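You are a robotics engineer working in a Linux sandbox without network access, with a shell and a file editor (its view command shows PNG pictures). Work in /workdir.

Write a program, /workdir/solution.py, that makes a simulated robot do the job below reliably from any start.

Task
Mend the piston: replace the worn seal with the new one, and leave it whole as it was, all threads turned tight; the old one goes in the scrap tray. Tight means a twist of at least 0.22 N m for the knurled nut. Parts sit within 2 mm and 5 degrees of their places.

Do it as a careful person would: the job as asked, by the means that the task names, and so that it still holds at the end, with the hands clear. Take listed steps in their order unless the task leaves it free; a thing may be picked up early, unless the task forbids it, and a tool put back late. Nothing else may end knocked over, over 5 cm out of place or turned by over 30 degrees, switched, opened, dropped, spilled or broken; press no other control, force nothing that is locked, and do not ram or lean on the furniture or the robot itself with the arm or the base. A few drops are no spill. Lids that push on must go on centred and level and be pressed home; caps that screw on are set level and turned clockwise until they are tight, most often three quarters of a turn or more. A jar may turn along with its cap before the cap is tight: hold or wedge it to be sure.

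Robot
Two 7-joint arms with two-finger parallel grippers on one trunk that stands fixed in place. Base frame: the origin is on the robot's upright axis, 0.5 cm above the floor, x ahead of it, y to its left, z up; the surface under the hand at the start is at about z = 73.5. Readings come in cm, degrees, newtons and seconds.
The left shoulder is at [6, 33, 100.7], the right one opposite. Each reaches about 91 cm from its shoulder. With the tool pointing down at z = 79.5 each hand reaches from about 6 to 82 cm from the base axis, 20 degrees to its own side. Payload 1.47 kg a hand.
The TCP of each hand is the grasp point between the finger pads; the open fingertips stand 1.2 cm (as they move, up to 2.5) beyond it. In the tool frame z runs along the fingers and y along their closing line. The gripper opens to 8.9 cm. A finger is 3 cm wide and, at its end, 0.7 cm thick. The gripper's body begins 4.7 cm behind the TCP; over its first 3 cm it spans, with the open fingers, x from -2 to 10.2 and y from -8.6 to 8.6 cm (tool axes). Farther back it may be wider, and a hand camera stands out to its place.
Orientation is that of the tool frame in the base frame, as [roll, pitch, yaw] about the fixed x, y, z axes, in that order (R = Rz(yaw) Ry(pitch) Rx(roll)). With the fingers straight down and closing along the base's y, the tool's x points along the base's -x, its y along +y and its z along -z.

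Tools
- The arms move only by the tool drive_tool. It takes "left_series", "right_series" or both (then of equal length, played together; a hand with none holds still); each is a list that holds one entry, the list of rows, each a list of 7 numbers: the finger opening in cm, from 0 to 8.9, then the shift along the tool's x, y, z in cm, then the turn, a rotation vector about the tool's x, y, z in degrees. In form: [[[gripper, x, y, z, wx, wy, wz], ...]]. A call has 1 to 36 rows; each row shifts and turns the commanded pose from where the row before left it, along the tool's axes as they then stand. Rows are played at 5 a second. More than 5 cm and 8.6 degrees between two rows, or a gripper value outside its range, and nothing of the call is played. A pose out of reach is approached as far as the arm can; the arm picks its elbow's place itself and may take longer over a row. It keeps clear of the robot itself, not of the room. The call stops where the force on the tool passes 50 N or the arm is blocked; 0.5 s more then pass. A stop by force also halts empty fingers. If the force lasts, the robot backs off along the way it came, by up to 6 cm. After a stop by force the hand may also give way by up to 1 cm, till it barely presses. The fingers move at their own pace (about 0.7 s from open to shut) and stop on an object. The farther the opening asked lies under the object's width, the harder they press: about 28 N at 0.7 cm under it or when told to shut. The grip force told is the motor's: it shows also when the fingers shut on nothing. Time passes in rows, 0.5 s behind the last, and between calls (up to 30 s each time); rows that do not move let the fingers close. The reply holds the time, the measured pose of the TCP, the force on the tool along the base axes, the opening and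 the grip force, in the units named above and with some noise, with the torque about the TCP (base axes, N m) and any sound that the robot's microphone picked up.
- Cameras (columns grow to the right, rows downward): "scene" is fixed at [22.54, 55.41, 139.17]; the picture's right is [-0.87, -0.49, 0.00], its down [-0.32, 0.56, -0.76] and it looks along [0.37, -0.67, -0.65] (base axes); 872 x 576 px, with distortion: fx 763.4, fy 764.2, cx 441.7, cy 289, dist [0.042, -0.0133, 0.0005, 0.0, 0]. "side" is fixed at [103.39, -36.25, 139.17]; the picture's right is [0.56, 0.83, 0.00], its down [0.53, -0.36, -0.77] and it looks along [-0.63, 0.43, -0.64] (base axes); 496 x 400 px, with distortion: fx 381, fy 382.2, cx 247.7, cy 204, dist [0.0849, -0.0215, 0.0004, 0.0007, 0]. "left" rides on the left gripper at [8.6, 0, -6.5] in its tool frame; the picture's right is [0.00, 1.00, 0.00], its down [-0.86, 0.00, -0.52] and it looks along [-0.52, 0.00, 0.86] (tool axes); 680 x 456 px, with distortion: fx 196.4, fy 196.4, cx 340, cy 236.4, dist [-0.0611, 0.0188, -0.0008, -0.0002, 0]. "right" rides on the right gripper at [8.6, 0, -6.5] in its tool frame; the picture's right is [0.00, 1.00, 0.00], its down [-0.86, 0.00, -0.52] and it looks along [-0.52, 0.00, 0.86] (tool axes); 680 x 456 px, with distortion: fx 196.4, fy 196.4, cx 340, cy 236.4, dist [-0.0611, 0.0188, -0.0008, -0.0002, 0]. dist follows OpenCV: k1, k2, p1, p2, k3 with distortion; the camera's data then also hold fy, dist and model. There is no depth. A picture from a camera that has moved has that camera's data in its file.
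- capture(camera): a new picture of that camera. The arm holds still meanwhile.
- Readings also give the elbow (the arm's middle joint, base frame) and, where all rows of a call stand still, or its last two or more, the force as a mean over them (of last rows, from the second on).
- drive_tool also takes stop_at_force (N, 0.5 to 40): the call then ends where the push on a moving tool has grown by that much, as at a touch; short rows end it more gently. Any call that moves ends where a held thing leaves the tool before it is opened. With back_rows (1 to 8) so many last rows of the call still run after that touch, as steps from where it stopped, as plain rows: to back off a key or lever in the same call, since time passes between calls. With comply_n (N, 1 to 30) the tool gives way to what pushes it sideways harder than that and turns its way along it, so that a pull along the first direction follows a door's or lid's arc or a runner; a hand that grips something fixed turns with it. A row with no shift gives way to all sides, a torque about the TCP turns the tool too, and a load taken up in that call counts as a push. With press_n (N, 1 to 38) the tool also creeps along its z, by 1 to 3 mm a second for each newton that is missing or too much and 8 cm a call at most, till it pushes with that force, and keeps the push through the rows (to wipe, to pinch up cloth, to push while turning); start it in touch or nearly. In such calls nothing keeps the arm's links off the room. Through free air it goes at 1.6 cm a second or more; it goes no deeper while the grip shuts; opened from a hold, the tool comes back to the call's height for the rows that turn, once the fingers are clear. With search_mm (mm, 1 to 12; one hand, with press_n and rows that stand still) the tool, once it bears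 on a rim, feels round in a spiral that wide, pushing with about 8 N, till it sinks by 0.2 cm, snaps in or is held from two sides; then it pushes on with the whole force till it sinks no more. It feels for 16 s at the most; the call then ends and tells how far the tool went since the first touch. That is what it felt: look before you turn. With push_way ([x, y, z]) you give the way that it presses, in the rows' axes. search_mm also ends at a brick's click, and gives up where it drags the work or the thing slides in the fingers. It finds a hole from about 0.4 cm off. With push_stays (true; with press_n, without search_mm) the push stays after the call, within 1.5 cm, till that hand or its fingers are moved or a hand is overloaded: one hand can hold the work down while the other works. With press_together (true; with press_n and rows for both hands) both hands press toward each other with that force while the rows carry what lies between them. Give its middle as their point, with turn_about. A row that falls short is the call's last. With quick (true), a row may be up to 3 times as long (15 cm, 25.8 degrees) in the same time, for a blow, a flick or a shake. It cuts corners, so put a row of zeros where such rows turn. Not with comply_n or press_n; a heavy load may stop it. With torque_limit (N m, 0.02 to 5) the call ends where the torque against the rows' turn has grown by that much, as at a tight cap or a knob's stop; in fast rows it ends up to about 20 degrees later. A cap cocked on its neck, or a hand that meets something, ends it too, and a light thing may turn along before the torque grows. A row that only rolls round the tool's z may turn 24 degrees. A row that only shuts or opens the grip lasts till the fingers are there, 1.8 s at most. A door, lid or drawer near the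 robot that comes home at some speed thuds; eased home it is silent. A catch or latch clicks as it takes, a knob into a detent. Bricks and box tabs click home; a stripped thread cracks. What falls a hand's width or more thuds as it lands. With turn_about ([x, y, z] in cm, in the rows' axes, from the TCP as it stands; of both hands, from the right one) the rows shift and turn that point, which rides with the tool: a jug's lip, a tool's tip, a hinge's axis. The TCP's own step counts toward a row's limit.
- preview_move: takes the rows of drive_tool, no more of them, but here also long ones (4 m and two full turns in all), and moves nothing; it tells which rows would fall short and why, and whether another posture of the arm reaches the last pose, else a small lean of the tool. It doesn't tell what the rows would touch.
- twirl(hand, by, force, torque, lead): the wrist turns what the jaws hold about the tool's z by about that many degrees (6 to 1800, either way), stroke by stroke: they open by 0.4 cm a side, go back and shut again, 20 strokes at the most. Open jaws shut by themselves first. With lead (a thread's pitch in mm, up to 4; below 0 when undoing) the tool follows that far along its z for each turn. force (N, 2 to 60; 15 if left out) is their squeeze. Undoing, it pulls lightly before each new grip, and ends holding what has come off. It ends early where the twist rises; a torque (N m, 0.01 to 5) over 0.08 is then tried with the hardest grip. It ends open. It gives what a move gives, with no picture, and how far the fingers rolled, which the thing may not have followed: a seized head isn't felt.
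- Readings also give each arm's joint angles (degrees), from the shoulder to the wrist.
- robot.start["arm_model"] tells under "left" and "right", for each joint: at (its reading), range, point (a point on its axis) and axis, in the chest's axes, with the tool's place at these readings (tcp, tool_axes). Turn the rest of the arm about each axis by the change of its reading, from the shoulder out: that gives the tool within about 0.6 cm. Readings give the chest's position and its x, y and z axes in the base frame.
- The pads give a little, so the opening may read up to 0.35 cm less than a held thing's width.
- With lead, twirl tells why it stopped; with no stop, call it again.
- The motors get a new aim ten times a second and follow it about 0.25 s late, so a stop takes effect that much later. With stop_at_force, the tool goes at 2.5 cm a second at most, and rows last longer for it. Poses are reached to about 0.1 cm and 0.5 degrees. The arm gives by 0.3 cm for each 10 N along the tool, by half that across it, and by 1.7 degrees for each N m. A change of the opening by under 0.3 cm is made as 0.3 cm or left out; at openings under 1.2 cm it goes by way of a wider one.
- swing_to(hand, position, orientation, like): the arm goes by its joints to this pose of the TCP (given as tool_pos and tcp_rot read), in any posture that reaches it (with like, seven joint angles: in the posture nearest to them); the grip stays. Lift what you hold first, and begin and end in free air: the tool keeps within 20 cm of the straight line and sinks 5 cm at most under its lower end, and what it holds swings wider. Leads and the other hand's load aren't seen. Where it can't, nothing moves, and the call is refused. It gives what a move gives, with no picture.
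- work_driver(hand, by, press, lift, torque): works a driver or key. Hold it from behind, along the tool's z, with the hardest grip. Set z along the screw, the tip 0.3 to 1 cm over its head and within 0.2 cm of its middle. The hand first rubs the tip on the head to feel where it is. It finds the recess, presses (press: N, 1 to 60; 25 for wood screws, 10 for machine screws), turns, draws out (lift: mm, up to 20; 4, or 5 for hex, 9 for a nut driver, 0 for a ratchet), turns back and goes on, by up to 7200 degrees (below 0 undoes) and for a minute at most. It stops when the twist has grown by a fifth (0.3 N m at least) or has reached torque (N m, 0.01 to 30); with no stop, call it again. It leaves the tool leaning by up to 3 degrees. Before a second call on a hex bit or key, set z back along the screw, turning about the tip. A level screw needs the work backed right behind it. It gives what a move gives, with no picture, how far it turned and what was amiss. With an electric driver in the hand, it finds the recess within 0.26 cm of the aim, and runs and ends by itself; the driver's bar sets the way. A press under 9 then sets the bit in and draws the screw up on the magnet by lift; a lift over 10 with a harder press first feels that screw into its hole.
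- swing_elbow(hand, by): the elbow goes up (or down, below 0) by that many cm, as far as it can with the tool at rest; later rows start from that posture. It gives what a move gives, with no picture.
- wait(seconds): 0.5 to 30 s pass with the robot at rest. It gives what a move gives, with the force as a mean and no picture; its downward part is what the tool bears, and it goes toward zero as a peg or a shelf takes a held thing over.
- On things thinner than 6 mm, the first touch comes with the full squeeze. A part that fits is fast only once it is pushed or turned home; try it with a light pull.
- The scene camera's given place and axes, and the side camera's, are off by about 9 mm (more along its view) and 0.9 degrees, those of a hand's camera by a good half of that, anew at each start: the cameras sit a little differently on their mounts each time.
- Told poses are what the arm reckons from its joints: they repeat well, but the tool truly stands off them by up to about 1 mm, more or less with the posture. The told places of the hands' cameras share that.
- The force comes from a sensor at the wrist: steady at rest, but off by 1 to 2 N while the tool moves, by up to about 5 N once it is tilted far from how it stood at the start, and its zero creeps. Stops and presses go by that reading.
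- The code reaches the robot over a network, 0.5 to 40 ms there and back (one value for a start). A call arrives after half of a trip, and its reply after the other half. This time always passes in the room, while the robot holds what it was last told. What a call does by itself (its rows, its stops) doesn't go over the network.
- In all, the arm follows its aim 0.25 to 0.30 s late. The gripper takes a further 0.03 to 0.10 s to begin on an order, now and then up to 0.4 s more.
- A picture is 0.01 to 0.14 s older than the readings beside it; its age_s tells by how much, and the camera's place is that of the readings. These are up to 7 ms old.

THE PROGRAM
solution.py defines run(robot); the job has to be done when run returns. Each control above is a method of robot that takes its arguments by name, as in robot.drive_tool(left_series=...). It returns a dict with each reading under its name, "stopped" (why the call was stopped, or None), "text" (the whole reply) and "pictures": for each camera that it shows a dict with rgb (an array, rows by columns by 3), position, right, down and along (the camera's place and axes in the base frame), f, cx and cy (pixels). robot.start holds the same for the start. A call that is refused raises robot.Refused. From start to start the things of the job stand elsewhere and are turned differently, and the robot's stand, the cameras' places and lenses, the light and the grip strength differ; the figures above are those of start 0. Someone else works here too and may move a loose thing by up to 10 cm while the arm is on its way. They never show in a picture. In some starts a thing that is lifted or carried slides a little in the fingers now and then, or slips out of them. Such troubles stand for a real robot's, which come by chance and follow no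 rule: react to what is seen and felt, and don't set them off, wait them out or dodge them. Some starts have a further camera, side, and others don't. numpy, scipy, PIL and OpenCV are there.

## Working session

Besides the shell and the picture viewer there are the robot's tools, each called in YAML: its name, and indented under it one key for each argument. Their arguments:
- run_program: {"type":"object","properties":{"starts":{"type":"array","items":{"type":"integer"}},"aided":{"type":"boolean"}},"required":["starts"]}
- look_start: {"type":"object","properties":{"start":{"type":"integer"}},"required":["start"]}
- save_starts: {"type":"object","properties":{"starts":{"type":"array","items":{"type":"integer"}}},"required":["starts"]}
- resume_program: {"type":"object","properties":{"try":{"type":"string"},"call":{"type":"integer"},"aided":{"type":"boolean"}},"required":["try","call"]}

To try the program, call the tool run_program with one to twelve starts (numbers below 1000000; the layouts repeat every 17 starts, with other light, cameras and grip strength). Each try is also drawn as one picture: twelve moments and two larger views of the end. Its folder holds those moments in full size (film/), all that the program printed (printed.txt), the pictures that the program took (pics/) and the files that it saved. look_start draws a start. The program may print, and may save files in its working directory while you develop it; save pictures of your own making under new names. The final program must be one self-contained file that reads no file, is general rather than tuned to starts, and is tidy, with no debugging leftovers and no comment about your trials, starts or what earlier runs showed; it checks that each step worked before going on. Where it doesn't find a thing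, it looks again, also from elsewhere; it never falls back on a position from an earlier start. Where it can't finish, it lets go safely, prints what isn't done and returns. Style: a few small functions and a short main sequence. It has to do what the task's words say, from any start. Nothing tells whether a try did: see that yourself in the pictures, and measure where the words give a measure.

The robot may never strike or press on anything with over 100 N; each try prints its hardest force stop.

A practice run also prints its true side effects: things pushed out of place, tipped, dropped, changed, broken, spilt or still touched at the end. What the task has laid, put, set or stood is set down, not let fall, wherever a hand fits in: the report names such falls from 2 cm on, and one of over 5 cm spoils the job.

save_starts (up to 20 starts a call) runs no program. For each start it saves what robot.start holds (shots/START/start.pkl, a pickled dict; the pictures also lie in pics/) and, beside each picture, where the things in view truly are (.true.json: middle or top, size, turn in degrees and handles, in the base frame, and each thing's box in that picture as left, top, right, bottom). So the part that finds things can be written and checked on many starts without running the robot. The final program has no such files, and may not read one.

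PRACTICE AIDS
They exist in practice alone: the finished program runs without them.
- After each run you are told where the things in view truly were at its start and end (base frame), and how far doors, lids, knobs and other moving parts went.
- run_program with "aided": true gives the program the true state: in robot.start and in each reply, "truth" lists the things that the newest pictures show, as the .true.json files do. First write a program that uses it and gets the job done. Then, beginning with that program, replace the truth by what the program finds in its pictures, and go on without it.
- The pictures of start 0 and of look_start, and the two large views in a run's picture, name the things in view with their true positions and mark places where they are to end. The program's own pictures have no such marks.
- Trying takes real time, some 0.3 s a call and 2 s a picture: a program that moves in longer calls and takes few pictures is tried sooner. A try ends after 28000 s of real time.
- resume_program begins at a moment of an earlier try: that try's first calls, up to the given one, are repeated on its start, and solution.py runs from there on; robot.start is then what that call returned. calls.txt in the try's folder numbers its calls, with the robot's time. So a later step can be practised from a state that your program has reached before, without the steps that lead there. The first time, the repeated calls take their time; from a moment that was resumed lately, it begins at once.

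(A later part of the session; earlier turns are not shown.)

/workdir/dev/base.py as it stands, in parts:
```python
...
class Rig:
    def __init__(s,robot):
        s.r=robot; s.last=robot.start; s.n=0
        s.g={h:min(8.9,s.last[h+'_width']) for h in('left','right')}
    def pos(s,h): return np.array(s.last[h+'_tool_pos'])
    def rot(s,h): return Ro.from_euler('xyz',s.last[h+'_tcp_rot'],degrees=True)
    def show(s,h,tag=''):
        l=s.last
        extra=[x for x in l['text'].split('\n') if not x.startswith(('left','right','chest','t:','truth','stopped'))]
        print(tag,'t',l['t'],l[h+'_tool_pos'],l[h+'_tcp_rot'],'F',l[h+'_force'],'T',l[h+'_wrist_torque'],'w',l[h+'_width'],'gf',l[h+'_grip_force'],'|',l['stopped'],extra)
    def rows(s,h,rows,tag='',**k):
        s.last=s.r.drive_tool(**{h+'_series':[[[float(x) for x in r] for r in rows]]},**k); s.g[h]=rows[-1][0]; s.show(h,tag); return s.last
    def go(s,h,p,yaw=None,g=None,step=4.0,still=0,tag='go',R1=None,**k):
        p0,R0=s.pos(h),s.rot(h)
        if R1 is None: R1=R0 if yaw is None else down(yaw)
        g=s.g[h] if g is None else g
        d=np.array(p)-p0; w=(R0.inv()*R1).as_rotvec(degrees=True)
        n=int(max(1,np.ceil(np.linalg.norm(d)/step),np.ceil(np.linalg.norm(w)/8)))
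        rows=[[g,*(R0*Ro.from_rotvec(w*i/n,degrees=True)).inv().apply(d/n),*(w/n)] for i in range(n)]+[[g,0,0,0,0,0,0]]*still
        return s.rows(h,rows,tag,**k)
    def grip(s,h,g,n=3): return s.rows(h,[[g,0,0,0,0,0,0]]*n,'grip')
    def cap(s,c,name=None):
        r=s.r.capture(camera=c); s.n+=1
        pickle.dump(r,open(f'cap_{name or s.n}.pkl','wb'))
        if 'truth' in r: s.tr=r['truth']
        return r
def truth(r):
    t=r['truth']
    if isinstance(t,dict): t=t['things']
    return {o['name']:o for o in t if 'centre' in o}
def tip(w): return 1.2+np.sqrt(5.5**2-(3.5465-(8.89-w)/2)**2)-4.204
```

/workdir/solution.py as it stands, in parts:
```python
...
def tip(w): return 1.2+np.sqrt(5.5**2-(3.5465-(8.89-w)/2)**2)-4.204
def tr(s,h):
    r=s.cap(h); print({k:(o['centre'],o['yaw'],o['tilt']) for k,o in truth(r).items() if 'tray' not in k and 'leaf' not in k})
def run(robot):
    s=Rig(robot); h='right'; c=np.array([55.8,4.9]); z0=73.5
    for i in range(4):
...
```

View /workdir/tmp/a.png

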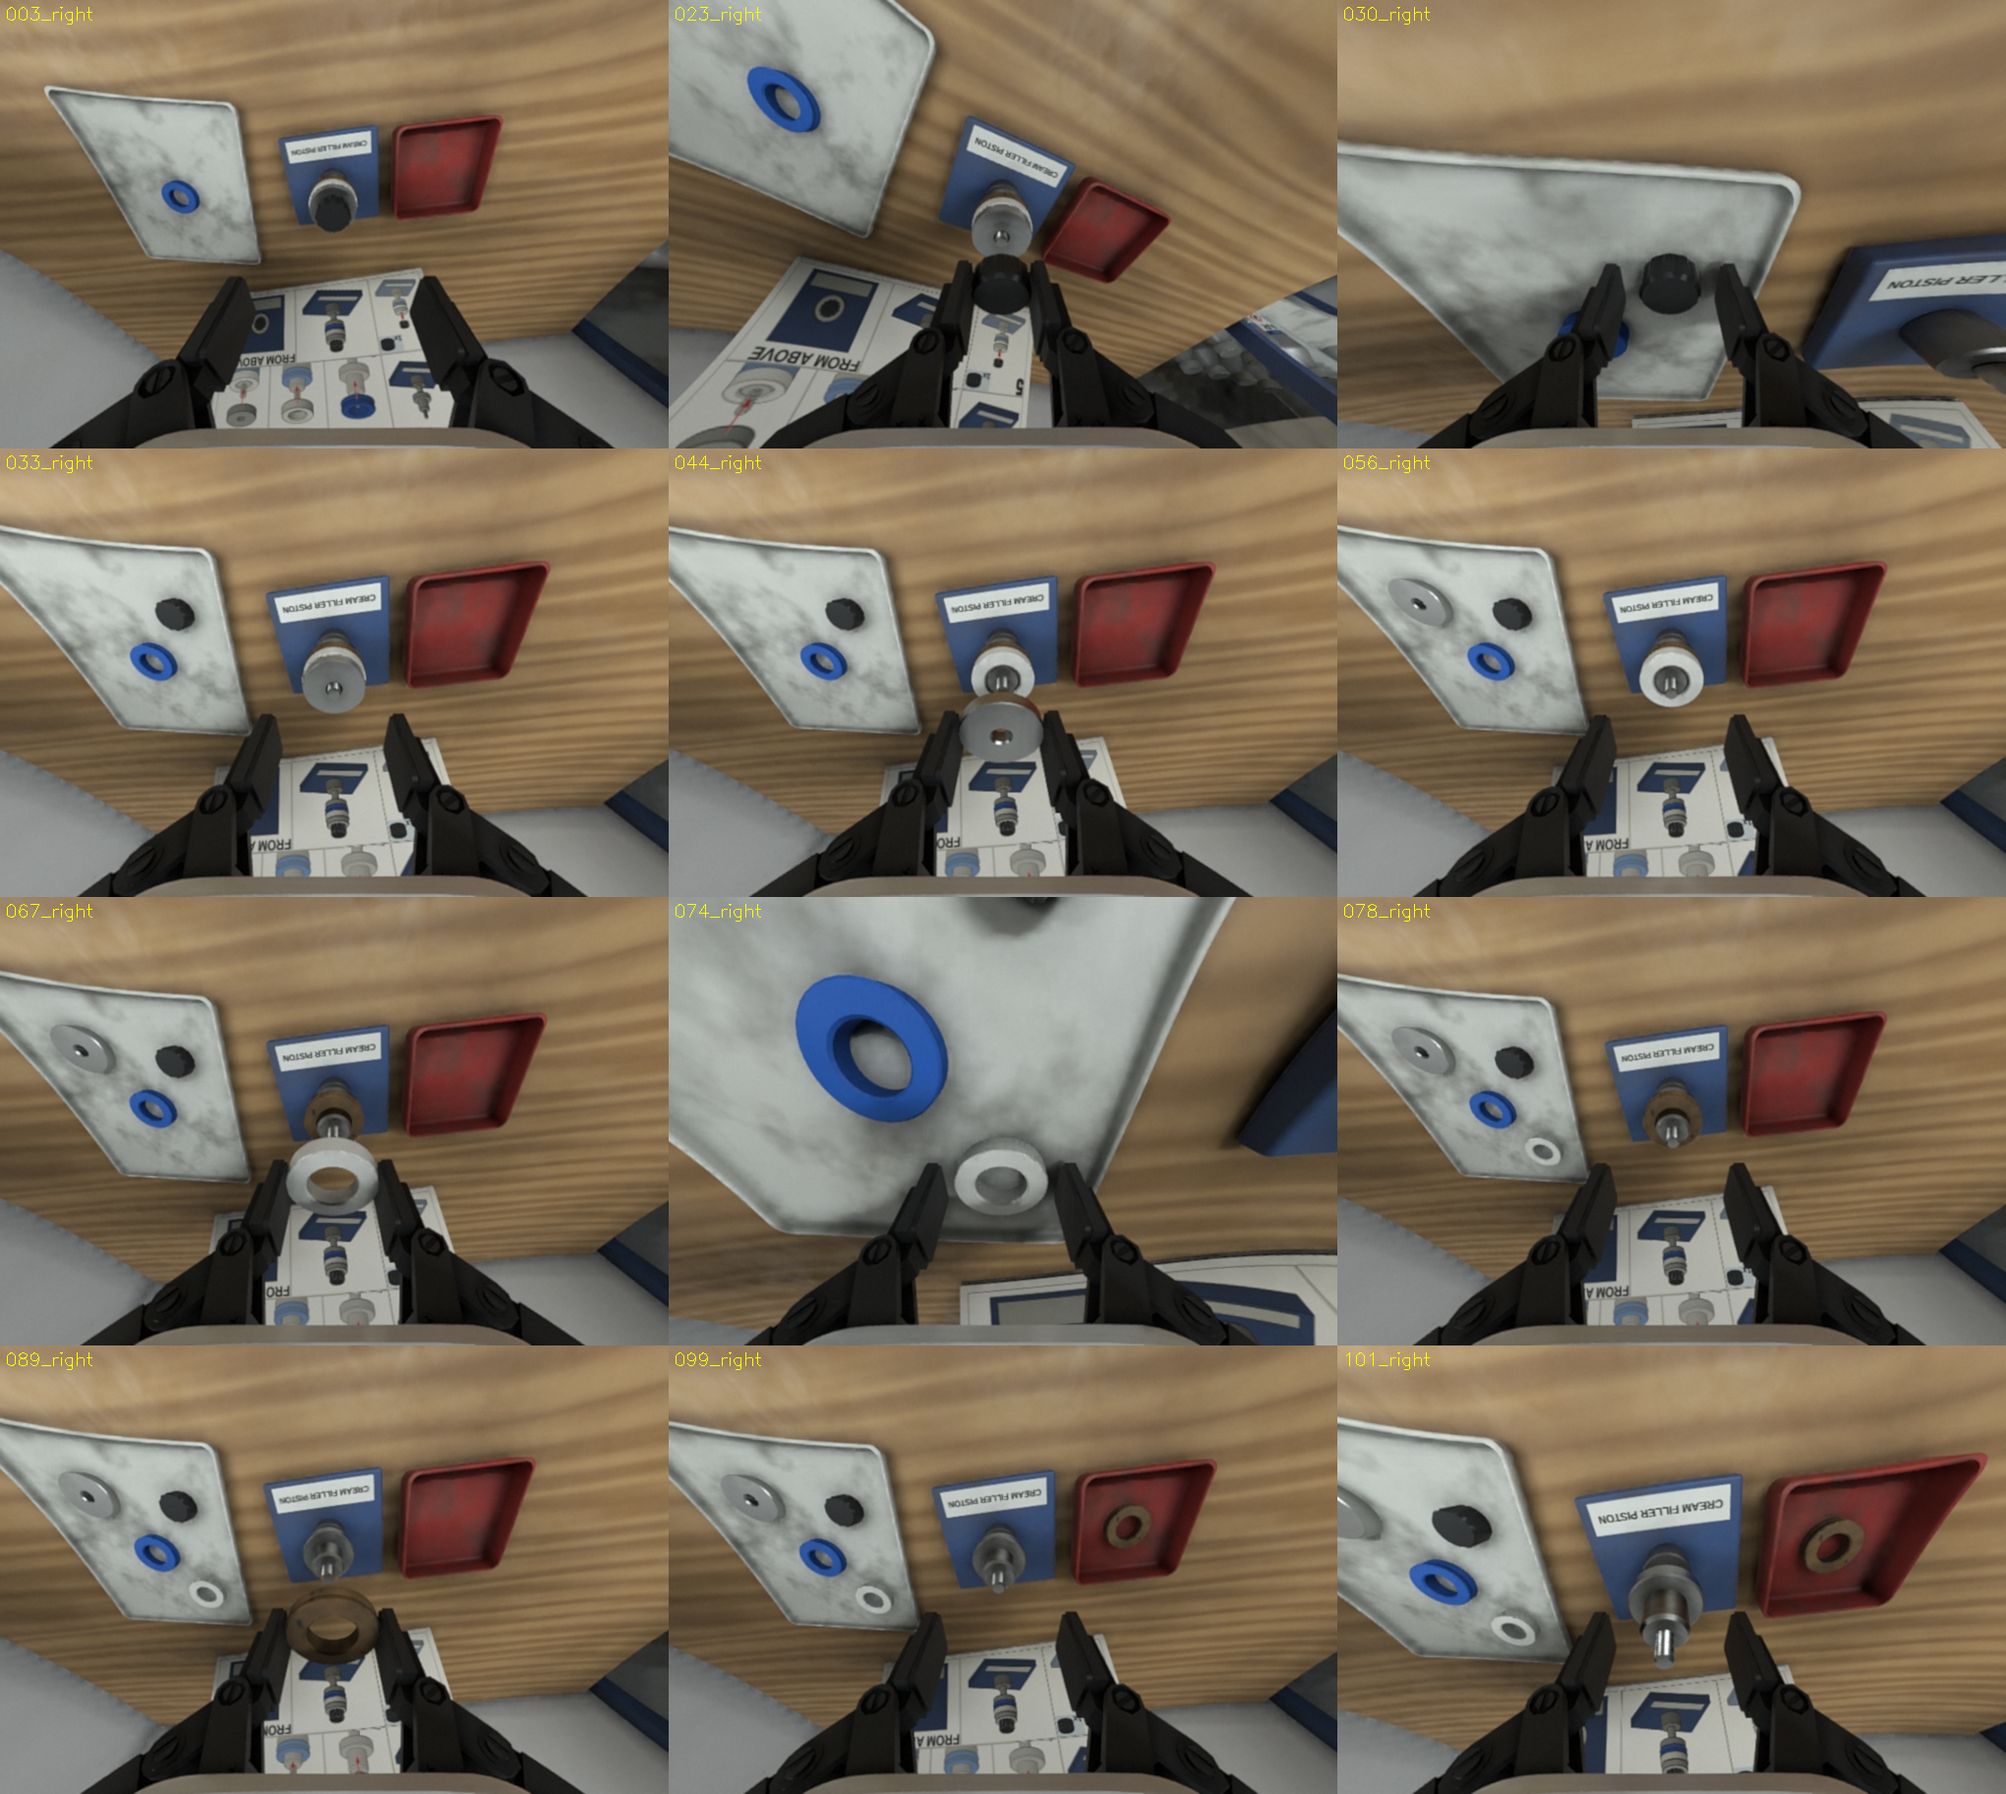

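```bash
cd /workdir; python3 - <<'EOF'
s=open('dev/base.py').read()
s=s.replace("""        s.g={h:min""","""        s.cmd={}; s.sync('left'); s.sync('right')
        s.g={h:min""")
s=s.replace("""    def pos(s,h)""","""    def sync(s,h): s.cmd[h]=(s.pos(h),s.rot(h))
    def pos(s,h)""")
s=s.replace("""s.show(h,tag); return s.last""","""s.show(h,tag)
        p,R=s.cmd[h]
        for r in rows: p=p+R.apply(r[1:4]); R=R*Ro.from_rotvec(r[4:],degrees=True)
        s.cmd[h]=(p,R)
        if s.last['stopped'] or 'press_n' in k or 'comply_n' in k: s.sync(h)
        return s.last""")
s=s.replace("p0,R0=s.pos(h),s.rot(h)","p0,R0=s.cmd[h]")
s+='''
def tr(s,h):
    r=s.cap(h); d=truth(r); print({k:(o['centre'],o['yaw'],o['tilt']) for k,o in d.items() if 'leaf' not in k}); return d
'''
open('dev/base.py','w').write(s)
EOF
cat > dev/log.py <<'EOF'
import sys
prev={}
for l in open(sys.argv[1]+'/printed.txt'):
    if l.startswith("{'") and 'stopped' not in l:
        d=eval(l); ch={k:v for k,v in d.items() if prev.get(k)!=v}
        if ch: print('    ',ch)
        prev.update(d)
    else: print(l.rstrip().replace('the force on the tool changed by as much as was asked; the commanded pose now lies on the row\'s line, as far along as the tool got','touch')[:500])
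EOF
cat > dev/e3.py <<'EOF'
def run(robot):
    s=Rig(robot); h='right'; c=np.array([55.5,4.65]); z0=73.5
    print('P',robot.preview_move(right_series=[[[5,-30,0,0,0,0,0],[5,30,0,0,0,0,0],[5,0,0,0,0,0,-90]]]))
    print('P',robot.preview_move(right_series=[[[5,0,0,0,0,0,0]]]))
    s.go(h,[*c,80.3+tip(4.8)],0,g=6.5,step=1,stop_at_force=5,still=2)
    s.grip(h,0)
    for i in range(8):
        s.rows(h,[[0,0,0,-0.15,0,0,0]]*2,'lift')
    tr(s,h)
    s.rows(h,[[0,0,0,0.15,0,0,0]]*16,'lower')
    s.grip(h,6.5); s.go(h,[*c,91],0,still=2); T=tr(s,h)
    for name,d,zb in (('seal',5.2,81.3),('guide ring',5.1,82.5),('end plate',4.8,83.7),('knurled nut',3.4,85.3)):
        print(name); c=np.array(T['filler piston']['centre'][:2])+[0,0.05]
        spot=np.array(T[name]['centre'][:2])+[0,0.05]
        s.go(h,[*spot,91],0,g=d+1.4)
        s.go(h,[*spot,80],0,still=2); tr(s,h)
        s.go(h,[*spot,73.9+0.25+tip(d)],0,step=1,stop_at_force=5,still=2)
        s.grip(h,d-0.8); tr(s,h)
        s.go(h,[*spot,90],0)
        s.go(h,[*c,90],0,still=2); tr(s,h)
        s.go(h,[*c,zb+0.25+tip(d)-0.3],0,step=0.2,stop_at_force=4); tr(s,h)
        if name=='knurled nut': break
        if name=='seal':
            for i in range(12):
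                s.rows(h,[[d-0.8,0,0,0.1,0,0,0]]*2,'push')
                if s.last[h+'_force'][2]>30: break
            tr(s,h)
        else:
            s.rows(h,[[d-0.8,0,0,0,0,0,0]]*5,'search',press_n=10,search_mm=3); tr(s,h)
        s.grip(h,d+1.4); tr(s,h)
        s.go(h,[*c,91],0,still=2); T=tr(s,h)
    for i in range(4):
        s.last=robot.twirl(hand=h,by=1800,force=30,lead=1.5,torque=0.3); s.show(h,'twirl')
        tr(s,h)
        if s.last['stopped']: break
    s.sync(h); s.g[h]=5.5
    s.go(h,s.pos(h)+[0,0,10])
EOF
cat dev/base.py dev/e3.py > solution.py; tail -3 runs/003_start0/calls.txt
```

```text
88 229.8 s drive_tool
89 229.8 s capture
90 231.2 s drive_tool
```

resume_program:
  try: "003_start0"
  call: 90
  aided: true

```text
start 0: the program ran to its end; ended at 613 s after 99 calls; force stops 0; side effects: none; picture: runs/004_start0/film.png
truly, at the start (base frame, cm): filler piston middle [55.8, 4.9, 79.5], turned -83.0 degrees; seal middle [58.2, -18.9, 74.5], turned -94.0 degrees; guide ring middle [55.8, 4.9, 83.1], turned -83.0 degrees; end plate middle [55.8, 4.9, 84.2], turned -83.0 degrees; knurled nut middle [55.8, 4.9, 85.6], turned -83.0 degrees; worn seal middle [55.8, 4.9, 81.9], turned -83.0 degrees; scrap tray top [54.3, 19.8, 73.9], turned -83.0 degrees; service tray middle [58.2, -18.9, 74.1], turned -94.0 degrees; scrap tray middle [54.3, 19.8, 75.0], turned -83.0 degrees
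truly, at the end (base frame, cm): filler piston middle [55.6, 4.6, 79.5], turned -82.0 degrees; seal middle [55.6, 4.6, 83.1], turned -94.0 degrees; guide ring middle [55.2, 5.0, 84.3], turned -106.0 degrees; end plate middle [55.5, 4.6, 85.4], turned -110.0 degrees; knurled nut middle [56.0, 4.3, 86.8], turned -27.0 degrees; worn seal middle [54.2, 19.7, 74.5], turned -82.0 degrees; scrap tray top [54.3, 19.8, 73.9], turned -83.0 degrees; scrap tray middle [54.3, 19.8, 75.0], turned -83.0 degrees; service tray middle [58.2, -18.9, 74.1], turned -94.0 degrees; piston leaflet middle [87.0, 3.7, 86.8], turned -78.0 degrees
 -94.0, 1), 'guide ring': ([55.1, 4.7, 84.3], -80.0, 1), 'end plate': ([55.6, 4.5, 85.4], -76.0, 1), 'knurled nut': ([55.6, 4.6, 86.8], -80.0, 0), 'worn seal': ([54.2, 19.7, 74.5], -82.0, 0), 'scrap tray': ([54.3, 19.8, 75.0], -83.0, 0), 'service tray': ([58.2, -18.9, 74.1], -94.0, 0)}
twirl t 423.4 [55.66, 4.6, 88.47] [179.8, -0.2, -130.8] F [0.0, 0.3, 0.6] T [-0.05, 0.0, -0.02] w 5.0 gf 0.1 | None ['fingers rolled: 1210.0', 'strokes: 7']
{'filler piston': ([55.6, 4.6, 79.5], -82.0, 0), 'seal': ([55.6, 4.6, 83.1], -94.0, 0), 'guide ring': ([55.1, 4.7, 84.3], -80.0, 0), 'end plate': ([55.6, 4.5, 85.4], -77.0, 0), 'knurled nut': ([55.8, 4.6, 86.8], 154.0, 0), 'worn seal': ([54.2, 19.7, 74.5], -82.0, 0), 'scrap tray': ([54.3, 19.8, 75.0], -83.0, 0), 'service tray': ([58.2, -18.9, 74.1], -94.0, 0)}
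twirl t 485.4 [55.89, 4.66, 88.34] [179.9, 0.2, -131.5] F [0.0, 0.3, 0.4] T [-0.05, -0.02, -0.02] w 5.0 gf 0.1 | None ['fingers rolled: 900.0', 'strokes: 6']
{'filler piston': ([55.6, 4.6, 79.5], -82.0, 0), 'seal': ([55.6, 4.6, 83.1], -94.0, 0), 'guide ring': ([55.1, 4.7, 84.3], -81.0, 0), 'end plate': ([55.6, 4.5, 85.4], -78.0, 0), 'knurled nut': ([55.9, 4.5, 86.8], -26.0, 0), 'worn seal': ([54.2, 19.7, 74.5], -82.0, 0), 'scrap tray': ([54.3, 19.8, 75.0], -83.0, 0), 'service tray': ([58.2, -18.9, 74.1], -94.0, 0)}
twirl t 548.2 [55.95, 4.49, 88.43] [-179.8, -0.1, -131.8] F [-0.2, 0.6, -0.2] T [-0.09, -0.04, -0.02] w 4.91 gf 0.1 | None ['fingers rolled: 900.0', 'strokes: 6']
{'filler piston': ([55.6, 4.6, 79.5], -82.0, 0), 'seal': ([55.6, 4.6, 83.1], -94.0, 0), 'guide ring': ([55.1, 4.9, 84.3], -94.0, 1), 'end plate': ([55.6, 4.6, 85.4], -95.0, 1), 'knurled nut': ([56.0, 4.4, 86.8], 153.0, 1), 'worn seal': ([54.2, 19.7, 74.5], -82.0, 0), 'scrap tray': ([54.3, 19.8, 75.0], -83.0, 0), 'service tray': ([58.2, -18.9, 74.1], -94.0, 0)}
twirl t 611.2 [55.9, 4.5, 88.34] [-179.2, -0.5, -132.2] F [-0.3, 0.8, 0.3] T [-0.13, -0.06, -0.03] w 5.0 gf 0.0 | None ['fingers rolled: 900.0', 'strokes: 6']
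{'filler piston': ([55.6, 4.6, 79.5], -82.0, 0), 'seal': ([55.6, 4.6, 83.1], -94.0, 0), 'guide ring': ([55.2, 5.0, 84.3], -106.0, 1), 'end plate': ([55.5, 4.6, 85.4], -110.0, 1), 'knurled nut': ([56.0, 4.3, 86.8], -27.0, 1), 'worn seal': ([54.2, 19.7, 74.5], -82.0, 0), 'scrap tray': ([54.3, 19.8, 75.0], -83.0, 0), 'service tray': ([58.2, -18.9, 74.1], -94.0, 0)}
go t 612.5 [55.86, 4.41, 98.39] [-179.1, -0.5, -132.2] F [-0.5, 0.7, 0.3] T [-0.11, -0.08, -0.02] w 5.51 gf 0.1 | None []
```

```bash
cd /workdir; python3 dev/log.py runs/004_start0
```

```text
P {'stopped': None, 'text': 'right hand would fall short: row 1, 2, 3 (row 1: the arm is stretched; short by 20.0 cm and 0.0 degrees; another posture of the arm reaches the last pose)', 'right hand would fall short': 'row 1, 2, 3 (row 1: the arm is stretched; short by 20.0 cm and 0.0 degrees; another posture of the arm reaches the last pose)', 'truth': [{'name': 'filler piston', 'centre': [55.5, 4.6, 79.5], 'size': [13.0, 13.0, 11.9], 'yaw': -83.0, 'tilt': 0, 'foot_top_z': [73.5, 85.4]}, {'name'
P {'stopped': None, 'text': 'every row is in reach', 'every row is in reach': '', 'truth': [{'name': 'filler piston', 'centre': [55.5, 4.6, 79.5], 'size': [13.0, 13.0, 11.9], 'yaw': -83.0, 'tilt': 0, 'foot_top_z': [73.5, 85.4]}, {'name': 'seal', 'centre': [58.2, -18.9, 74.5], 'size': [5.2, 5.2, 1.2], 'yaw': -94.0, 'tilt': 0, 'foot_top_z': [73.9, 75.1]}, {'name': 'guide ring', 'centre': [64.9, -14.2, 74.5], 'size': [5.1, 5.1, 1.2], 'yaw': -83.0, 'tilt': 0, 'foot_top_z': [73.9, 75.1]}, {'name': 'e
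go t 235.6 [55.49, 4.71, 82.59] [180.0, 0.1, -180.0] F [0.0, 0.7, 0.1] T [-0.11, 0.0, -0.02] w 6.56 gf 0.2 | None []
grip t 237.2 [55.5, 4.64, 82.59] [-179.9, 0.1, 179.9] F [0.6, -0.4, 0.1] T [0.54, 0.14, 0.16] w 4.83 gf 28.0 | None []
lift t 238.1 [55.5, 4.64, 82.6] [-179.9, 0.0, 179.8] F [2.6, 2.6, -5.8] T [0.08, 0.0, 0.07] w 4.83 gf 28.2 | None []
lift t 239.1 [55.48, 4.63, 82.61] [-179.9, 0.0, 179.8] F [4.4, 3.9, -11.1] T [0.37, -0.04, -0.14] w 4.83 gf 28.1 | None []
lift t 240.0 [55.44, 4.59, 82.61] [-179.7, -0.2, 179.9] F [3.5, 4.1, -13.5] T [-0.23, -0.05, 0.0] w 4.83 gf 28.0 | None []
lift t 240.9 [55.3, 4.47, 82.62] [-179.7, -0.4, -179.9] F [2.8, 3.0, -16.1] T [-0.19, -0.04, -0.01] w 4.83 gf 28.2 | None []
lift t 241.9 [55.3, 4.48, 82.83] [-179.6, -0.5, -179.9] F [-0.2, 0.3, -22.6] T [-0.05, -0.05, -0.02] w 4.83 gf 27.8 | None []
lift t 242.9 [55.17, 4.46, 83.59] [-179.5, -0.7, -179.9] F [-0.9, -1.6, -21.3] T [-0.04, 0.14, 0.0] w 4.83 gf 27.8 | None []
lift t 244.8 [55.52, 4.7, 84.64] [-179.6, -0.5, -179.9] F [-0.3, 0.5, -22.9] T [-0.07, -0.04, -0.01] w 4.83 gf 28.4 | None []
lift t 245.7 [55.54, 4.69, 84.92] [-179.6, -0.5, -179.9] F [-0.2, 0.5, -22.5] T [-0.08, -0.04, -0.02] w 4.83 gf 27.8 | None []
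     {'filler piston': ([55.5, 4.6, 81.8], -82.0, 0), 'seal': ([58.2, -18.9, 74.5], -94.0, 0), 'guide ring': ([64.9, -14.2, 74.5], -83.0, 0), 'end plate': ([50.9, -23.0, 74.4], -83.0, 0), 'knurled nut': ([52.1, -13.1, 74.8], -80.0, 0), 'worn seal': ([54.2, 19.7, 74.5], -82.0, 0), 'scrap tray': ([54.3, 19.8, 75.0], -83.0, 0), 'service tray': ([58.2, -18.9, 74.1], -94.0, 0)}
lower t 249.5 [55.52, 4.62, 82.64] [-179.7, -0.4, -180.0] F [0.1, 0.2, -22.2] T [-0.06, -0.05, -0.02] w 4.83 gf 27.6 | None []
grip t 251.9 [55.5, 4.68, 82.55] [-179.9, 0.0, 180.0] F [-0.1, 0.3, 0.3] T [-0.05, -0.02, -0.01] w 6.51 gf 0.1 | None []
go t 253.4 [55.5, 4.63, 90.98] [-179.9, 0.0, -179.9] F [-0.2, 0.4, 0.0] T [-0.06, -0.02, -0.02] w 6.51 gf 0.1 | None []
     {'filler piston': ([55.6, 4.6, 79.5], -82.0, 0)}
seal
go t 255.2 [58.22, -18.84, 90.93] [-180.0, 0.0, -179.8] F [0.2, 0.6, -0.2] T [-0.09, 0.04, -0.02] w 6.51 gf 0.1 | None []
go t 256.8 [58.21, -18.9, 79.9] [-179.9, 0.0, -179.9] F [0.0, 0.4, 0.0] T [-0.07, 0.0, -0.02] w 6.51 gf 0.1 | None []
go t 259.2 [58.23, -18.85, 76.28] [-179.9, 0.0, -179.9] F [0.3, 0.6, 0.1] T [-0.1, 0.04, -0.02] w 6.51 gf 0.0 | None []
grip t 260.8 [58.23, -18.84, 76.33] [-179.8, 0.0, -179.9] F [0.2, 0.5, 0.5] T [-0.09, 0.02, -0.02] w 4.81 gf 14.0 | None []
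go t 262.3 [58.21, -18.85, 89.95] [-179.9, 0.0, -179.9] F [-0.1, 0.3, -0.2] T [-0.05, -0.02, -0.02] w 4.81 gf 13.7 | None []
go t 264.4 [55.67, 4.63, 89.95] [179.9, -0.1, 179.9] F [0.2, 0.4, -0.4] T [-0.08, 0.02, -0.02] w 4.81 gf 13.7 | None []
     {'seal': ([55.7, 4.6, 88.2], -94.0, 0)}
go t 269.8 [55.65, 4.68, 85.74] [179.9, -0.1, 179.9] F [0.1, 0.5, 0.3] T [-0.05, -0.01, -0.02] w 5.21 gf 24.7 | stopped in row 24 (right hand): touch []
     {'seal': ([55.7, 4.6, 84.0], -94.0, 0)}
push t 270.8 [55.65, 4.68, 85.74] [179.9, -0.1, 179.9] F [-1.4, -0.6, 3.5] T [-0.11, 0.02, -0.01] w 5.21 gf 24.4 | None []
push t 271.7 [55.65, 4.68, 85.73] [179.9, -0.1, 179.9] F [-2.5, -1.8, 6.7] T [-0.14, 0.09, 0.0] w 5.21 gf 24.2 | None []
push t 272.7 [55.64, 4.68, 85.73] [-180.0, -0.1, 179.9] F [-3.8, -2.9, 9.7] T [-0.19, 0.14, 0.0] w 5.21 gf 24.7 | None []
push t 273.6 [55.64, 4.68, 85.7] [-180.0, -0.1, 179.9] F [-4.5, -3.6, 12.2] T [-0.27, 0.18, 0.0] w 5.21 gf 24.3 | None []
push t 274.6 [55.64, 4.68, 85.61] [-179.9, -0.1, 180.0] F [-5.1, -4.3, 13.6] T [-0.3, 0.18, 0.02] w 5.21 gf 24.3 | None []
push t 275.5 [55.67, 4.65, 85.45] [-179.9, -0.1, 180.0] F [-5.3, -4.3, 13.8] T [-0.33, 0.2, 0.02] w 5.16 gf 24.2 | None []
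push t 276.5 [55.7, 4.65, 85.29] [180.0, -0.1, -179.9] F [-6.0, -4.8, 14.9] T [-0.29, 0.21, 0.06] w 5.16 gf 24.9 | None []
push t 277.4 [55.7, 4.65, 85.27] [180.0, 0.0, 180.0] F [-7.0, -5.6, 17.7] T [-0.34, 0.21, 0.05] w 5.16 gf 24.4 | None []
push t 278.4 [55.7, 4.66, 85.27] [180.0, 0.0, 180.0] F [-8.3, -6.9, 20.5] T [-0.35, 0.22, 0.05] w 5.16 gf 24.5 | None []
push t 279.3 [55.71, 4.67, 85.23] [180.0, 0.1, 180.0] F [-9.3, -7.8, 23.0] T [-0.37, 0.2, 0.06] w 5.16 gf 24.6 | None []
push t 280.3 [55.75, 4.66, 85.06] [179.8, 0.4, -179.9] F [-7.9, -7.1, 23.1] T [-0.14, 0.11, 0.08] w 5.16 gf 25.4 | None []
push t 281.2 [55.81, 4.7, 84.92] [179.8, 0.4, -180.0] F [-7.5, -6.7, 23.3] T [-0.31, 0.12, 0.06] w 5.16 gf 24.4 | None []
     {'seal': ([55.8, 4.6, 83.6], -95.0, 20)}
grip t 283.5 [55.82, 4.69, 84.9] [179.9, 0.4, -180.0] F [-0.1, 0.4, 0.1] T [-0.07, -0.03, -0.02] w 6.56 gf 0.1 | None []
go t 284.9 [55.59, 4.67, 90.99] [-179.9, -0.1, 180.0] F [0.1, 0.5, -0.1] T [-0.08, 0.02, -0.02] w 6.56 gf 0.0 | None []
guide ring
go t 286.6 [64.92, -14.05, 91.03] [-180.0, -0.2, -179.8] F [-0.4, 0.8, 0.3] T [-0.11, -0.06, -0.02] w 6.56 gf 0.1 | None []
go t 288.2 [64.95, -14.11, 80.0] [-179.9, -0.1, 180.0] F [-0.1, 0.5, 0.2] T [-0.09, -0.01, -0.02] w 6.56 gf 0.0 | None []
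go t 290.6 [64.99, -14.13, 76.37] [-179.9, -0.1, 180.0] F [0.2, 0.7, 0.1] T [-0.12, 0.02, -0.02] w 6.56 gf 0.0 | None []
grip t 292.0 [64.99, -14.14, 76.39] [-179.9, -0.1, 180.0] F [0.1, 0.7, 0.2] T [-0.12, 0.01, -0.02] w 5.05 gf 27.1 | None []
go t 293.4 [64.88, -14.17, 89.94] [-179.9, -0.2, 180.0] F [-0.1, 0.4, -0.7] T [-0.07, 0.0, -0.03] w 5.05 gf 27.1 | None []
go t 295.5 [55.6, 4.63, 89.98] [-179.9, -0.1, 180.0] F [-0.1, 0.5, -0.3] T [-0.09, -0.02, -0.02] w 5.05 gf 27.2 | None []
     {'guide ring': ([55.5, 4.6, 88.1], -83.0, 0)}
go t 299.1 [55.55, 4.64, 87.4] [-179.9, -0.1, 180.0] F [0.0, 0.2, -0.3] T [-0.04, 0.01, -0.02] w 5.05 gf 27.3 | stopped in row 15 (right hand): touch []
     {'seal': ([55.8, 4.6, 83.6], -95.0, 19), 'guide ring': ([55.5, 4.6, 85.6], -82.0, 2)}
search t 312.1 [55.43, 4.86, 86.58] [-178.8, 0.2, 176.0] F [-0.6, 0.0, 0.8] T [-0.09, -0.01, -0.03] w 4.97 gf 24.9 | stopped in row 5 (right hand): it sank and bears again, or is held from two sides; the commanded pose is now the measured one ['the right tool went since the first touch: [-0.16, 0.09, -0.21]']
     {'seal': ([55.7, 4.6, 83.6], -94.0, 13), 'guide ring': ([55.3, 4.8, 84.9], -81.0, 13)}
grip t 313.5 [55.45, 4.85, 86.58] [-178.8, 0.3, 176.0] F [-0.1, 0.3, 0.1] T [-0.05, -0.03, -0.02] w 6.48 gf 0.1 | None []
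     {'guide ring': ([55.4, 4.8, 84.9], -81.0, 13)}
go t 314.9 [55.62, 4.67, 91.0] [179.9, 0.4, -180.0] F [-0.3, 0.4, 0.4] T [-0.08, -0.04, -0.02] w 6.48 gf 0.0 | None []
end plate
go t 317.0 [50.91, -23.02, 90.93] [179.9, 0.2, 180.0] F [-1.2, 0.5, 0.3] T [-0.09, -0.15, -0.01] w 6.16 gf 0.1 | None []
go t 318.6 [50.96, -22.86, 79.87] [179.9, 0.0, 180.0] F [-0.2, 0.6, 0.2] T [-0.1, -0.03, -0.02] w 6.16 gf 0.1 | None []
go t 321.0 [50.92, -22.86, 76.27] [179.9, 0.0, 180.0] F [-0.4, 0.6, 0.1] T [-0.09, -0.06, -0.01] w 6.16 gf 0.0 | None []
grip t 322.9 [50.93, -22.87, 76.29] [179.9, 0.0, 180.0] F [-0.6, 0.7, 0.2] T [-0.1, -0.09, -0.01] w 4.75 gf 28.2 | None []
     {'end plate': ([50.9, -23.0, 74.4], -82.0, 0)}
go t 324.4 [50.87, -22.92, 89.85] [179.9, 0.0, 180.0] F [-0.4, 0.4, -0.9] T [-0.07, -0.05, -0.02] w 4.75 gf 27.5 | None []
go t 326.8 [55.6, 4.66, 89.94] [179.8, 0.2, 180.0] F [-0.1, 0.3, -1.4] T [-0.06, -0.01, -0.02] w 4.75 gf 27.5 | None []
     {'end plate': ([55.6, 4.6, 88.0], -82.0, 0)}
go t 330.2 [55.57, 4.75, 87.71] [179.7, 0.2, 179.9] F [0.7, 1.1, 0.4] T [-0.04, 0.01, -0.04] w 4.75 gf 27.4 | stopped in row 14 (right hand): touch []
     {'seal': ([55.6, 4.6, 83.5], -94.0, 8), 'guide ring': ([55.2, 4.7, 84.8], -81.0, 8), 'end plate': ([55.6, 4.7, 85.8], -81.0, 8)}
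search t 340.7 [55.36, 4.56, 87.3] [179.0, 1.1, 180.0] F [-0.7, 0.9, 0.6] T [-0.07, 0.0, -0.02] w 4.64 gf 24.8 | stopped in row 5 (right hand): it sank and bears again, or is held from two sides; the commanded pose is now the measured one ['the right tool went since the first touch: [-0.21, -0.18, -0.39]']
     {'seal': ([55.6, 4.6, 83.1], -94.0, 2), 'guide ring': ([55.1, 4.7, 84.3], -80.0, 2), 'end plate': ([55.6, 4.5, 85.4], -76.0, 2)}
grip t 342.1 [55.36, 4.56, 87.3] [179.0, 1.1, 180.0] F [0.0, 0.5, 0.5] T [-0.08, 0.01, -0.02] w 6.21 gf 0.1 | None []
go t 343.3 [55.6, 4.67, 91.04] [-179.7, 0.0, -180.0] F [-0.1, 0.5, 0.2] T [-0.09, -0.01, -0.02] w 6.21 gf 0.1 | None []
knurled nut
go t 345.1 [52.13, -13.08, 90.96] [-179.7, 0.0, -180.0] F [0.6, 0.8, -0.3] T [-0.13, 0.09, -0.02] w 4.81 gf 0.1 | None []
go t 346.6 [52.16, -13.04, 79.97] [-179.7, 0.0, -180.0] F [-0.2, 0.2, 0.0] T [-0.05, -0.03, -0.02] w 4.81 gf 0.1 | None []
go t 349.0 [52.18, -13.03, 76.6] [-179.7, 0.0, -180.0] F [0.1, 0.7, 0.3] T [-0.11, 0.01, -0.02] w 4.81 gf 0.1 | None []
grip t 350.8 [52.18, -13.04, 76.61] [-179.7, 0.0, -180.0] F [0.1, 0.5, 0.3] T [-0.09, 0.0, -0.02] w 3.35 gf 27.5 | None []
go t 352.2 [52.12, -13.07, 90.03] [-179.7, -0.1, -179.9] F [0.2, 0.3, -0.3] T [-0.05, 0.04, -0.03] w 3.35 gf 27.5 | None []
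go t 354.2 [55.62, 4.67, 89.98] [-179.8, 0.1, -180.0] F [-0.2, 0.2, 0.1] T [-0.03, -0.03, -0.02] w 3.35 gf 27.0 | None []
     {'knurled nut': ([55.6, 4.6, 88.2], -80.0, 0)}
go t 356.7 [55.6, 4.64, 88.6] [-179.8, 0.1, -179.9] F [-0.1, 0.4, 0.0] T [-0.07, -0.02, -0.02] w 3.35 gf 27.6 | stopped in row 10 (right hand): touch []
     {'seal': ([55.6, 4.6, 83.1], -94.0, 1), 'guide ring': ([55.1, 4.7, 84.3], -80.0, 1), 'end plate': ([55.6, 4.5, 85.4], -76.0, 1), 'knurled nut': ([55.6, 4.6, 86.8], -80.0, 0)}
twirl t 423.4 [55.66, 4.6, 88.47] [179.8, -0.2, -130.8] F [0.0, 0.3, 0.6] T [-0.05, 0.0, -0.02] w 5.0 gf 0.1 | None ['fingers rolled: 1210.0', 'strokes: 7']
     {'seal': ([55.6, 4.6, 83.1], -94.0, 0), 'guide ring': ([55.1, 4.7, 84.3], -80.0, 0), 'end plate': ([55.6, 4.5, 85.4], -77.0, 0), 'knurled nut': ([55.8, 4.6, 86.8], 154.0, 0)}
twirl t 485.4 [55.89, 4.66, 88.34] [179.9, 0.2, -131.5] F [0.0, 0.3, 0.4] T [-0.05, -0.02, -0.02] w 5.0 gf 0.1 | None ['fingers rolled: 900.0', 'strokes: 6']
     {'guide ring': ([55.1, 4.7, 84.3], -81.0, 0), 'end plate': ([55.6, 4.5, 85.4], -78.0, 0), 'knurled nut': ([55.9, 4.5, 86.8], -26.0, 0)}
twirl t 548.2 [55.95, 4.49, 88.43] [-179.8, -0.1, -131.8] F [-0.2, 0.6, -0.2] T [-0.09, -0.04, -0.02] w 4.91 gf 0.1 | None ['fingers rolled: 900.0', 'strokes: 6']
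     {'guide ring': ([55.1, 4.9, 84.3], -94.0, 1), 'end plate': ([55.6, 4.6, 85.4], -95.0, 1), 'knurled nut': ([56.0, 4.4, 86.8], 153.0, 1)}
twirl t 611.2 [55.9, 4.5, 88.34] [-179.2, -0.5, -132.2] F [-0.3, 0.8, 0.3] T [-0.13, -0.06, -0.03] w 5.0 gf 0.0 | None ['fingers rolled: 900.0', 'strokes: 6']
     {'guide ring': ([55.2, 5.0, 84.3], -106.0, 1), 'end plate': ([55.5, 4.6, 85.4], -110.0, 1), 'knurled nut': ([56.0, 4.3, 86.8], -27.0, 1)}
go t 612.5 [55.86, 4.41, 98.39] [-179.1, -0.5, -132.2] F [-0.5, 0.7, 0.3] T [-0.11, -0.08, -0.02] w 5.51 gf 0.1 | None []
```

```bash
cd /workdir; grep -n -E " (264.4|269.8|206.4) s" runs/004_start0/calls.txt
cat > dev/e4.py <<'EOF'
def run(robot):
    s=Rig(robot); h='right'; z0=73.5; T=tr(s,h); c=np.array([55.6,4.65])
    s.grip(h,6.5); tr(s,h)
    s.go(h,[*c,88.5],0)
    s.grip(h,3.3)
    s.go(h,[*c,86.5],0,step=0.2,stop_at_force=3); tr(s,h)
    for i in range(24):
        F=np.array(s.last[h+'_force']); p=s.cmd[h][0]
        s.go(h,p+[0.012*F[0],0.012*F[1],-0.2],0,step=0.1,tag='push')
        if i%4==3: tr(s,h)
        if s.last[h+'_force'][2]>30: break
    s.go(h,[*c,91],0,still=2); T=tr(s,h)
    for name,d,zb in (('guide ring',5.1,82.5),('end plate',4.8,83.7),('knurled nut',3.4,85.3)):
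        print(name); c=np.array(T['filler piston']['centre'][:2])+[0,0.05]
        spot=np.array(T[name]['centre'][:2])+[0,0.05]
        s.go(h,[*spot,91],0,g=d+1.4)
        s.go(h,[*spot,80],0,still=2)
        s.go(h,[*spot,73.9+0.25+tip(d)],0,step=1,stop_at_force=5,still=2)
        s.grip(h,d-0.8)
        s.go(h,[*spot,90],0)
        s.go(h,[*c,90],0,still=2); tr(s,h)
        s.go(h,[*c,zb+0.25+tip(d)-0.3],0,step=0.2,stop_at_force=4); tr(s,h)
        if name=='knurled nut': break
        s.grip(h,d+1.4)
        s.go(h,[*c,91],0,still=2); T=tr(s,h)
    for i in range(3):
        s.last=robot.twirl(hand=h,by=1800,force=30,lead=1.5,torque=0.3); s.show(h,'twirl')
        tr(s,h)
        if s.last['stopped']: break
    s.sync(h); s.g[h]=5.5
    s.go(h,[*c,s.pos(h)[2]],0,still=2)
    s.grip(h,0)
    for i in range(8):
        s.rows(h,[[0,0,0,0,0,0,1]]*2,'turn')
        if abs(s.last[h+'_wrist_torque'][2])>0.5: break
    s.grip(h,5.5)
    s.go(h,s.pos(h)+[0,0,10]); tr(s,h)
EOF
cat dev/base.py dev/e4.py > solution.py
```

```text
70:70 206.4 s drive_tool
115:115 264.4 s drive_tool
117:117 269.8 s drive_tool
118:118 269.8 s capture
```

resume_program:
  try: "004_start0"
  call: 117
  aided: true

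```text
start 0: the program ran to its end; ended at 543 s after 74 calls; force stops 0; side effects: none; picture: runs/005_start0/film.png
truly, at the start (base frame, cm): filler piston middle [55.8, 4.9, 79.5], turned -83.0 degrees; seal middle [58.2, -18.9, 74.5], turned -94.0 degrees; guide ring middle [55.8, 4.9, 83.1], turned -83.0 degrees; end plate middle [55.8, 4.9, 84.2], turned -83.0 degrees; knurled nut middle [55.8, 4.9, 85.6], turned -83.0 degrees; worn seal middle [55.8, 4.9, 81.9], turned -83.0 degrees; scrap tray top [54.3, 19.8, 73.9], turned -83.0 degrees; service tray middle [58.2, -18.9, 74.1], turned -94.0 degrees; scrap tray middle [54.3, 19.8, 75.0], turned -83.0 degrees
truly, at the end (base frame, cm): filler piston middle [55.6, 4.6, 79.5], turned -82.0 degrees; seal middle [55.6, 4.6, 82.8], turned -96.0 degrees; guide ring middle [55.7, 4.6, 84.0], turned -80.0 degrees; end plate middle [55.6, 4.5, 85.1], turned -88.0 degrees; knurled nut middle [55.2, 4.0, 86.5], turned 150.0 degrees; worn seal middle [54.2, 19.7, 74.5], turned -82.0 degrees; scrap tray top [54.3, 19.8, 73.9], turned -83.0 degrees; scrap tray middle [54.3, 19.8, 75.0], turned -83.0 degrees; service tray middle [58.2, -18.9, 74.1], turned -94.0 degrees; piston leaflet middle [87.0, 3.7, 86.8], turned -78.0 degrees
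7], -27.0, 0), 'worn seal': ([54.2, 19.7, 74.5], -82.0, 0), 'scrap tray': ([54.3, 19.8, 75.0], -83.0, 0), 'service tray': ([58.2, -18.9, 74.1], -94.0, 0)}
twirl t 529.1 [55.75, 4.67, 88.2] [179.8, -0.3, -131.6] F [-0.5, 0.6, 0.3] T [-0.1, -0.09, -0.02] w 4.91 gf 0.0 | None ['fingers rolled: 900.0', 'strokes: 6']
{'filler piston': ([55.6, 4.6, 79.5], -82.0, 0), 'seal': ([55.6, 4.6, 82.9], -95.0, 1), 'guide ring': ([55.7, 4.6, 84.1], -80.0, 1), 'end plate': ([55.6, 4.6, 85.2], -88.0, 1), 'knurled nut': ([55.7, 4.4, 86.6], 153.0, 1), 'worn seal': ([54.2, 19.7, 74.5], -82.0, 0), 'scrap tray': ([54.3, 19.8, 75.0], -83.0, 0), 'service tray': ([58.2, -18.9, 74.1], -94.0, 0)}
go t 531.2 [55.56, 4.82, 88.23] [179.9, 0.2, -172.7] F [-0.5, 0.9, 0.6] T [-0.12, -0.07, -0.03] w 5.51 gf 0.1 | None []
grip t 532.8 [55.63, 4.61, 88.23] [179.9, 0.1, -172.8] F [-0.3, 0.7, 0.3] T [-0.11, -0.05, -0.02] w 3.35 gf 27.8 | None []
turn t 533.7 [55.63, 4.61, 88.22] [179.9, 0.1, -172.8] F [-0.3, 0.7, 0.2] T [-0.11, -0.05, -0.02] w 3.35 gf 27.9 | None []
turn t 534.7 [55.53, 4.59, 88.22] [-180.0, 0.2, -172.8] F [-0.2, 1.0, 1.8] T [-0.15, -0.01, -0.01] w 3.35 gf 27.8 | None []
turn t 535.6 [55.36, 4.48, 88.21] [180.0, 0.3, -173.2] F [0.8, 0.5, 2.6] T [-0.07, -0.04, -0.02] w 3.35 gf 28.1 | None []
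turn t 536.6 [55.32, 4.46, 88.2] [179.9, 0.2, -173.2] F [-0.9, 1.7, 2.8] T [-0.05, -0.07, 0.0] w 3.35 gf 27.7 | None []
turn t 537.5 [55.36, 4.4, 88.18] [179.9, 0.2, -173.7] F [0.1, 1.2, 2.8] T [-0.04, 0.03, -0.01] w 3.35 gf 28.2 | None []
turn t 538.5 [55.22, 4.16, 88.16] [179.3, 0.5, -174.0] F [-0.4, 0.2, 3.2] T [-0.01, -0.03, -0.02] w 3.35 gf 28.5 | None []
turn t 539.4 [55.15, 3.99, 88.14] [179.1, 0.7, -174.5] F [0.2, 1.5, 4.3] T [-0.05, -0.08, -0.03] w 3.35 gf 27.8 | None []
turn t 540.4 [55.11, 3.99, 88.13] [179.2, 0.8, -174.6] F [1.0, 0.7, 4.2] T [-0.05, -0.12, -0.04] w 3.35 gf 27.7 | None []
grip t 542.2 [55.11, 3.99, 88.13] [179.2, 0.8, -174.6] F [-0.3, 0.6, 0.1] T [-0.1, -0.04, -0.03] w 5.48 gf 0.0 | None []
go t 543.3 [54.66, 3.59, 94.47] [179.4, 0.4, -174.1] F [-0.2, 0.5, 0.3] T [-0.07, -0.04, -0.02] w 5.48 gf 0.1 | None []
{'filler piston': ([55.6, 4.6, 79.5], -82.0, 0), 'seal': ([55.6, 4.6, 82.8], -96.0, 1), 'guide ring': ([55.7, 4.6, 84.0], -80.0, 1), 'end plate': ([55.6, 4.5, 85.1], -88.0, 1), 'knurled nut': ([55.2, 4.0, 86.5], 150.0, 1), 'worn seal': ([54.2, 19.7, 74.5], -82.0, 0), 'scrap tray': ([54.3, 19.8, 75.0], -83.0, 0), 'service tray': ([58.2, -18.9, 74.1], -94.0, 0)}
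```

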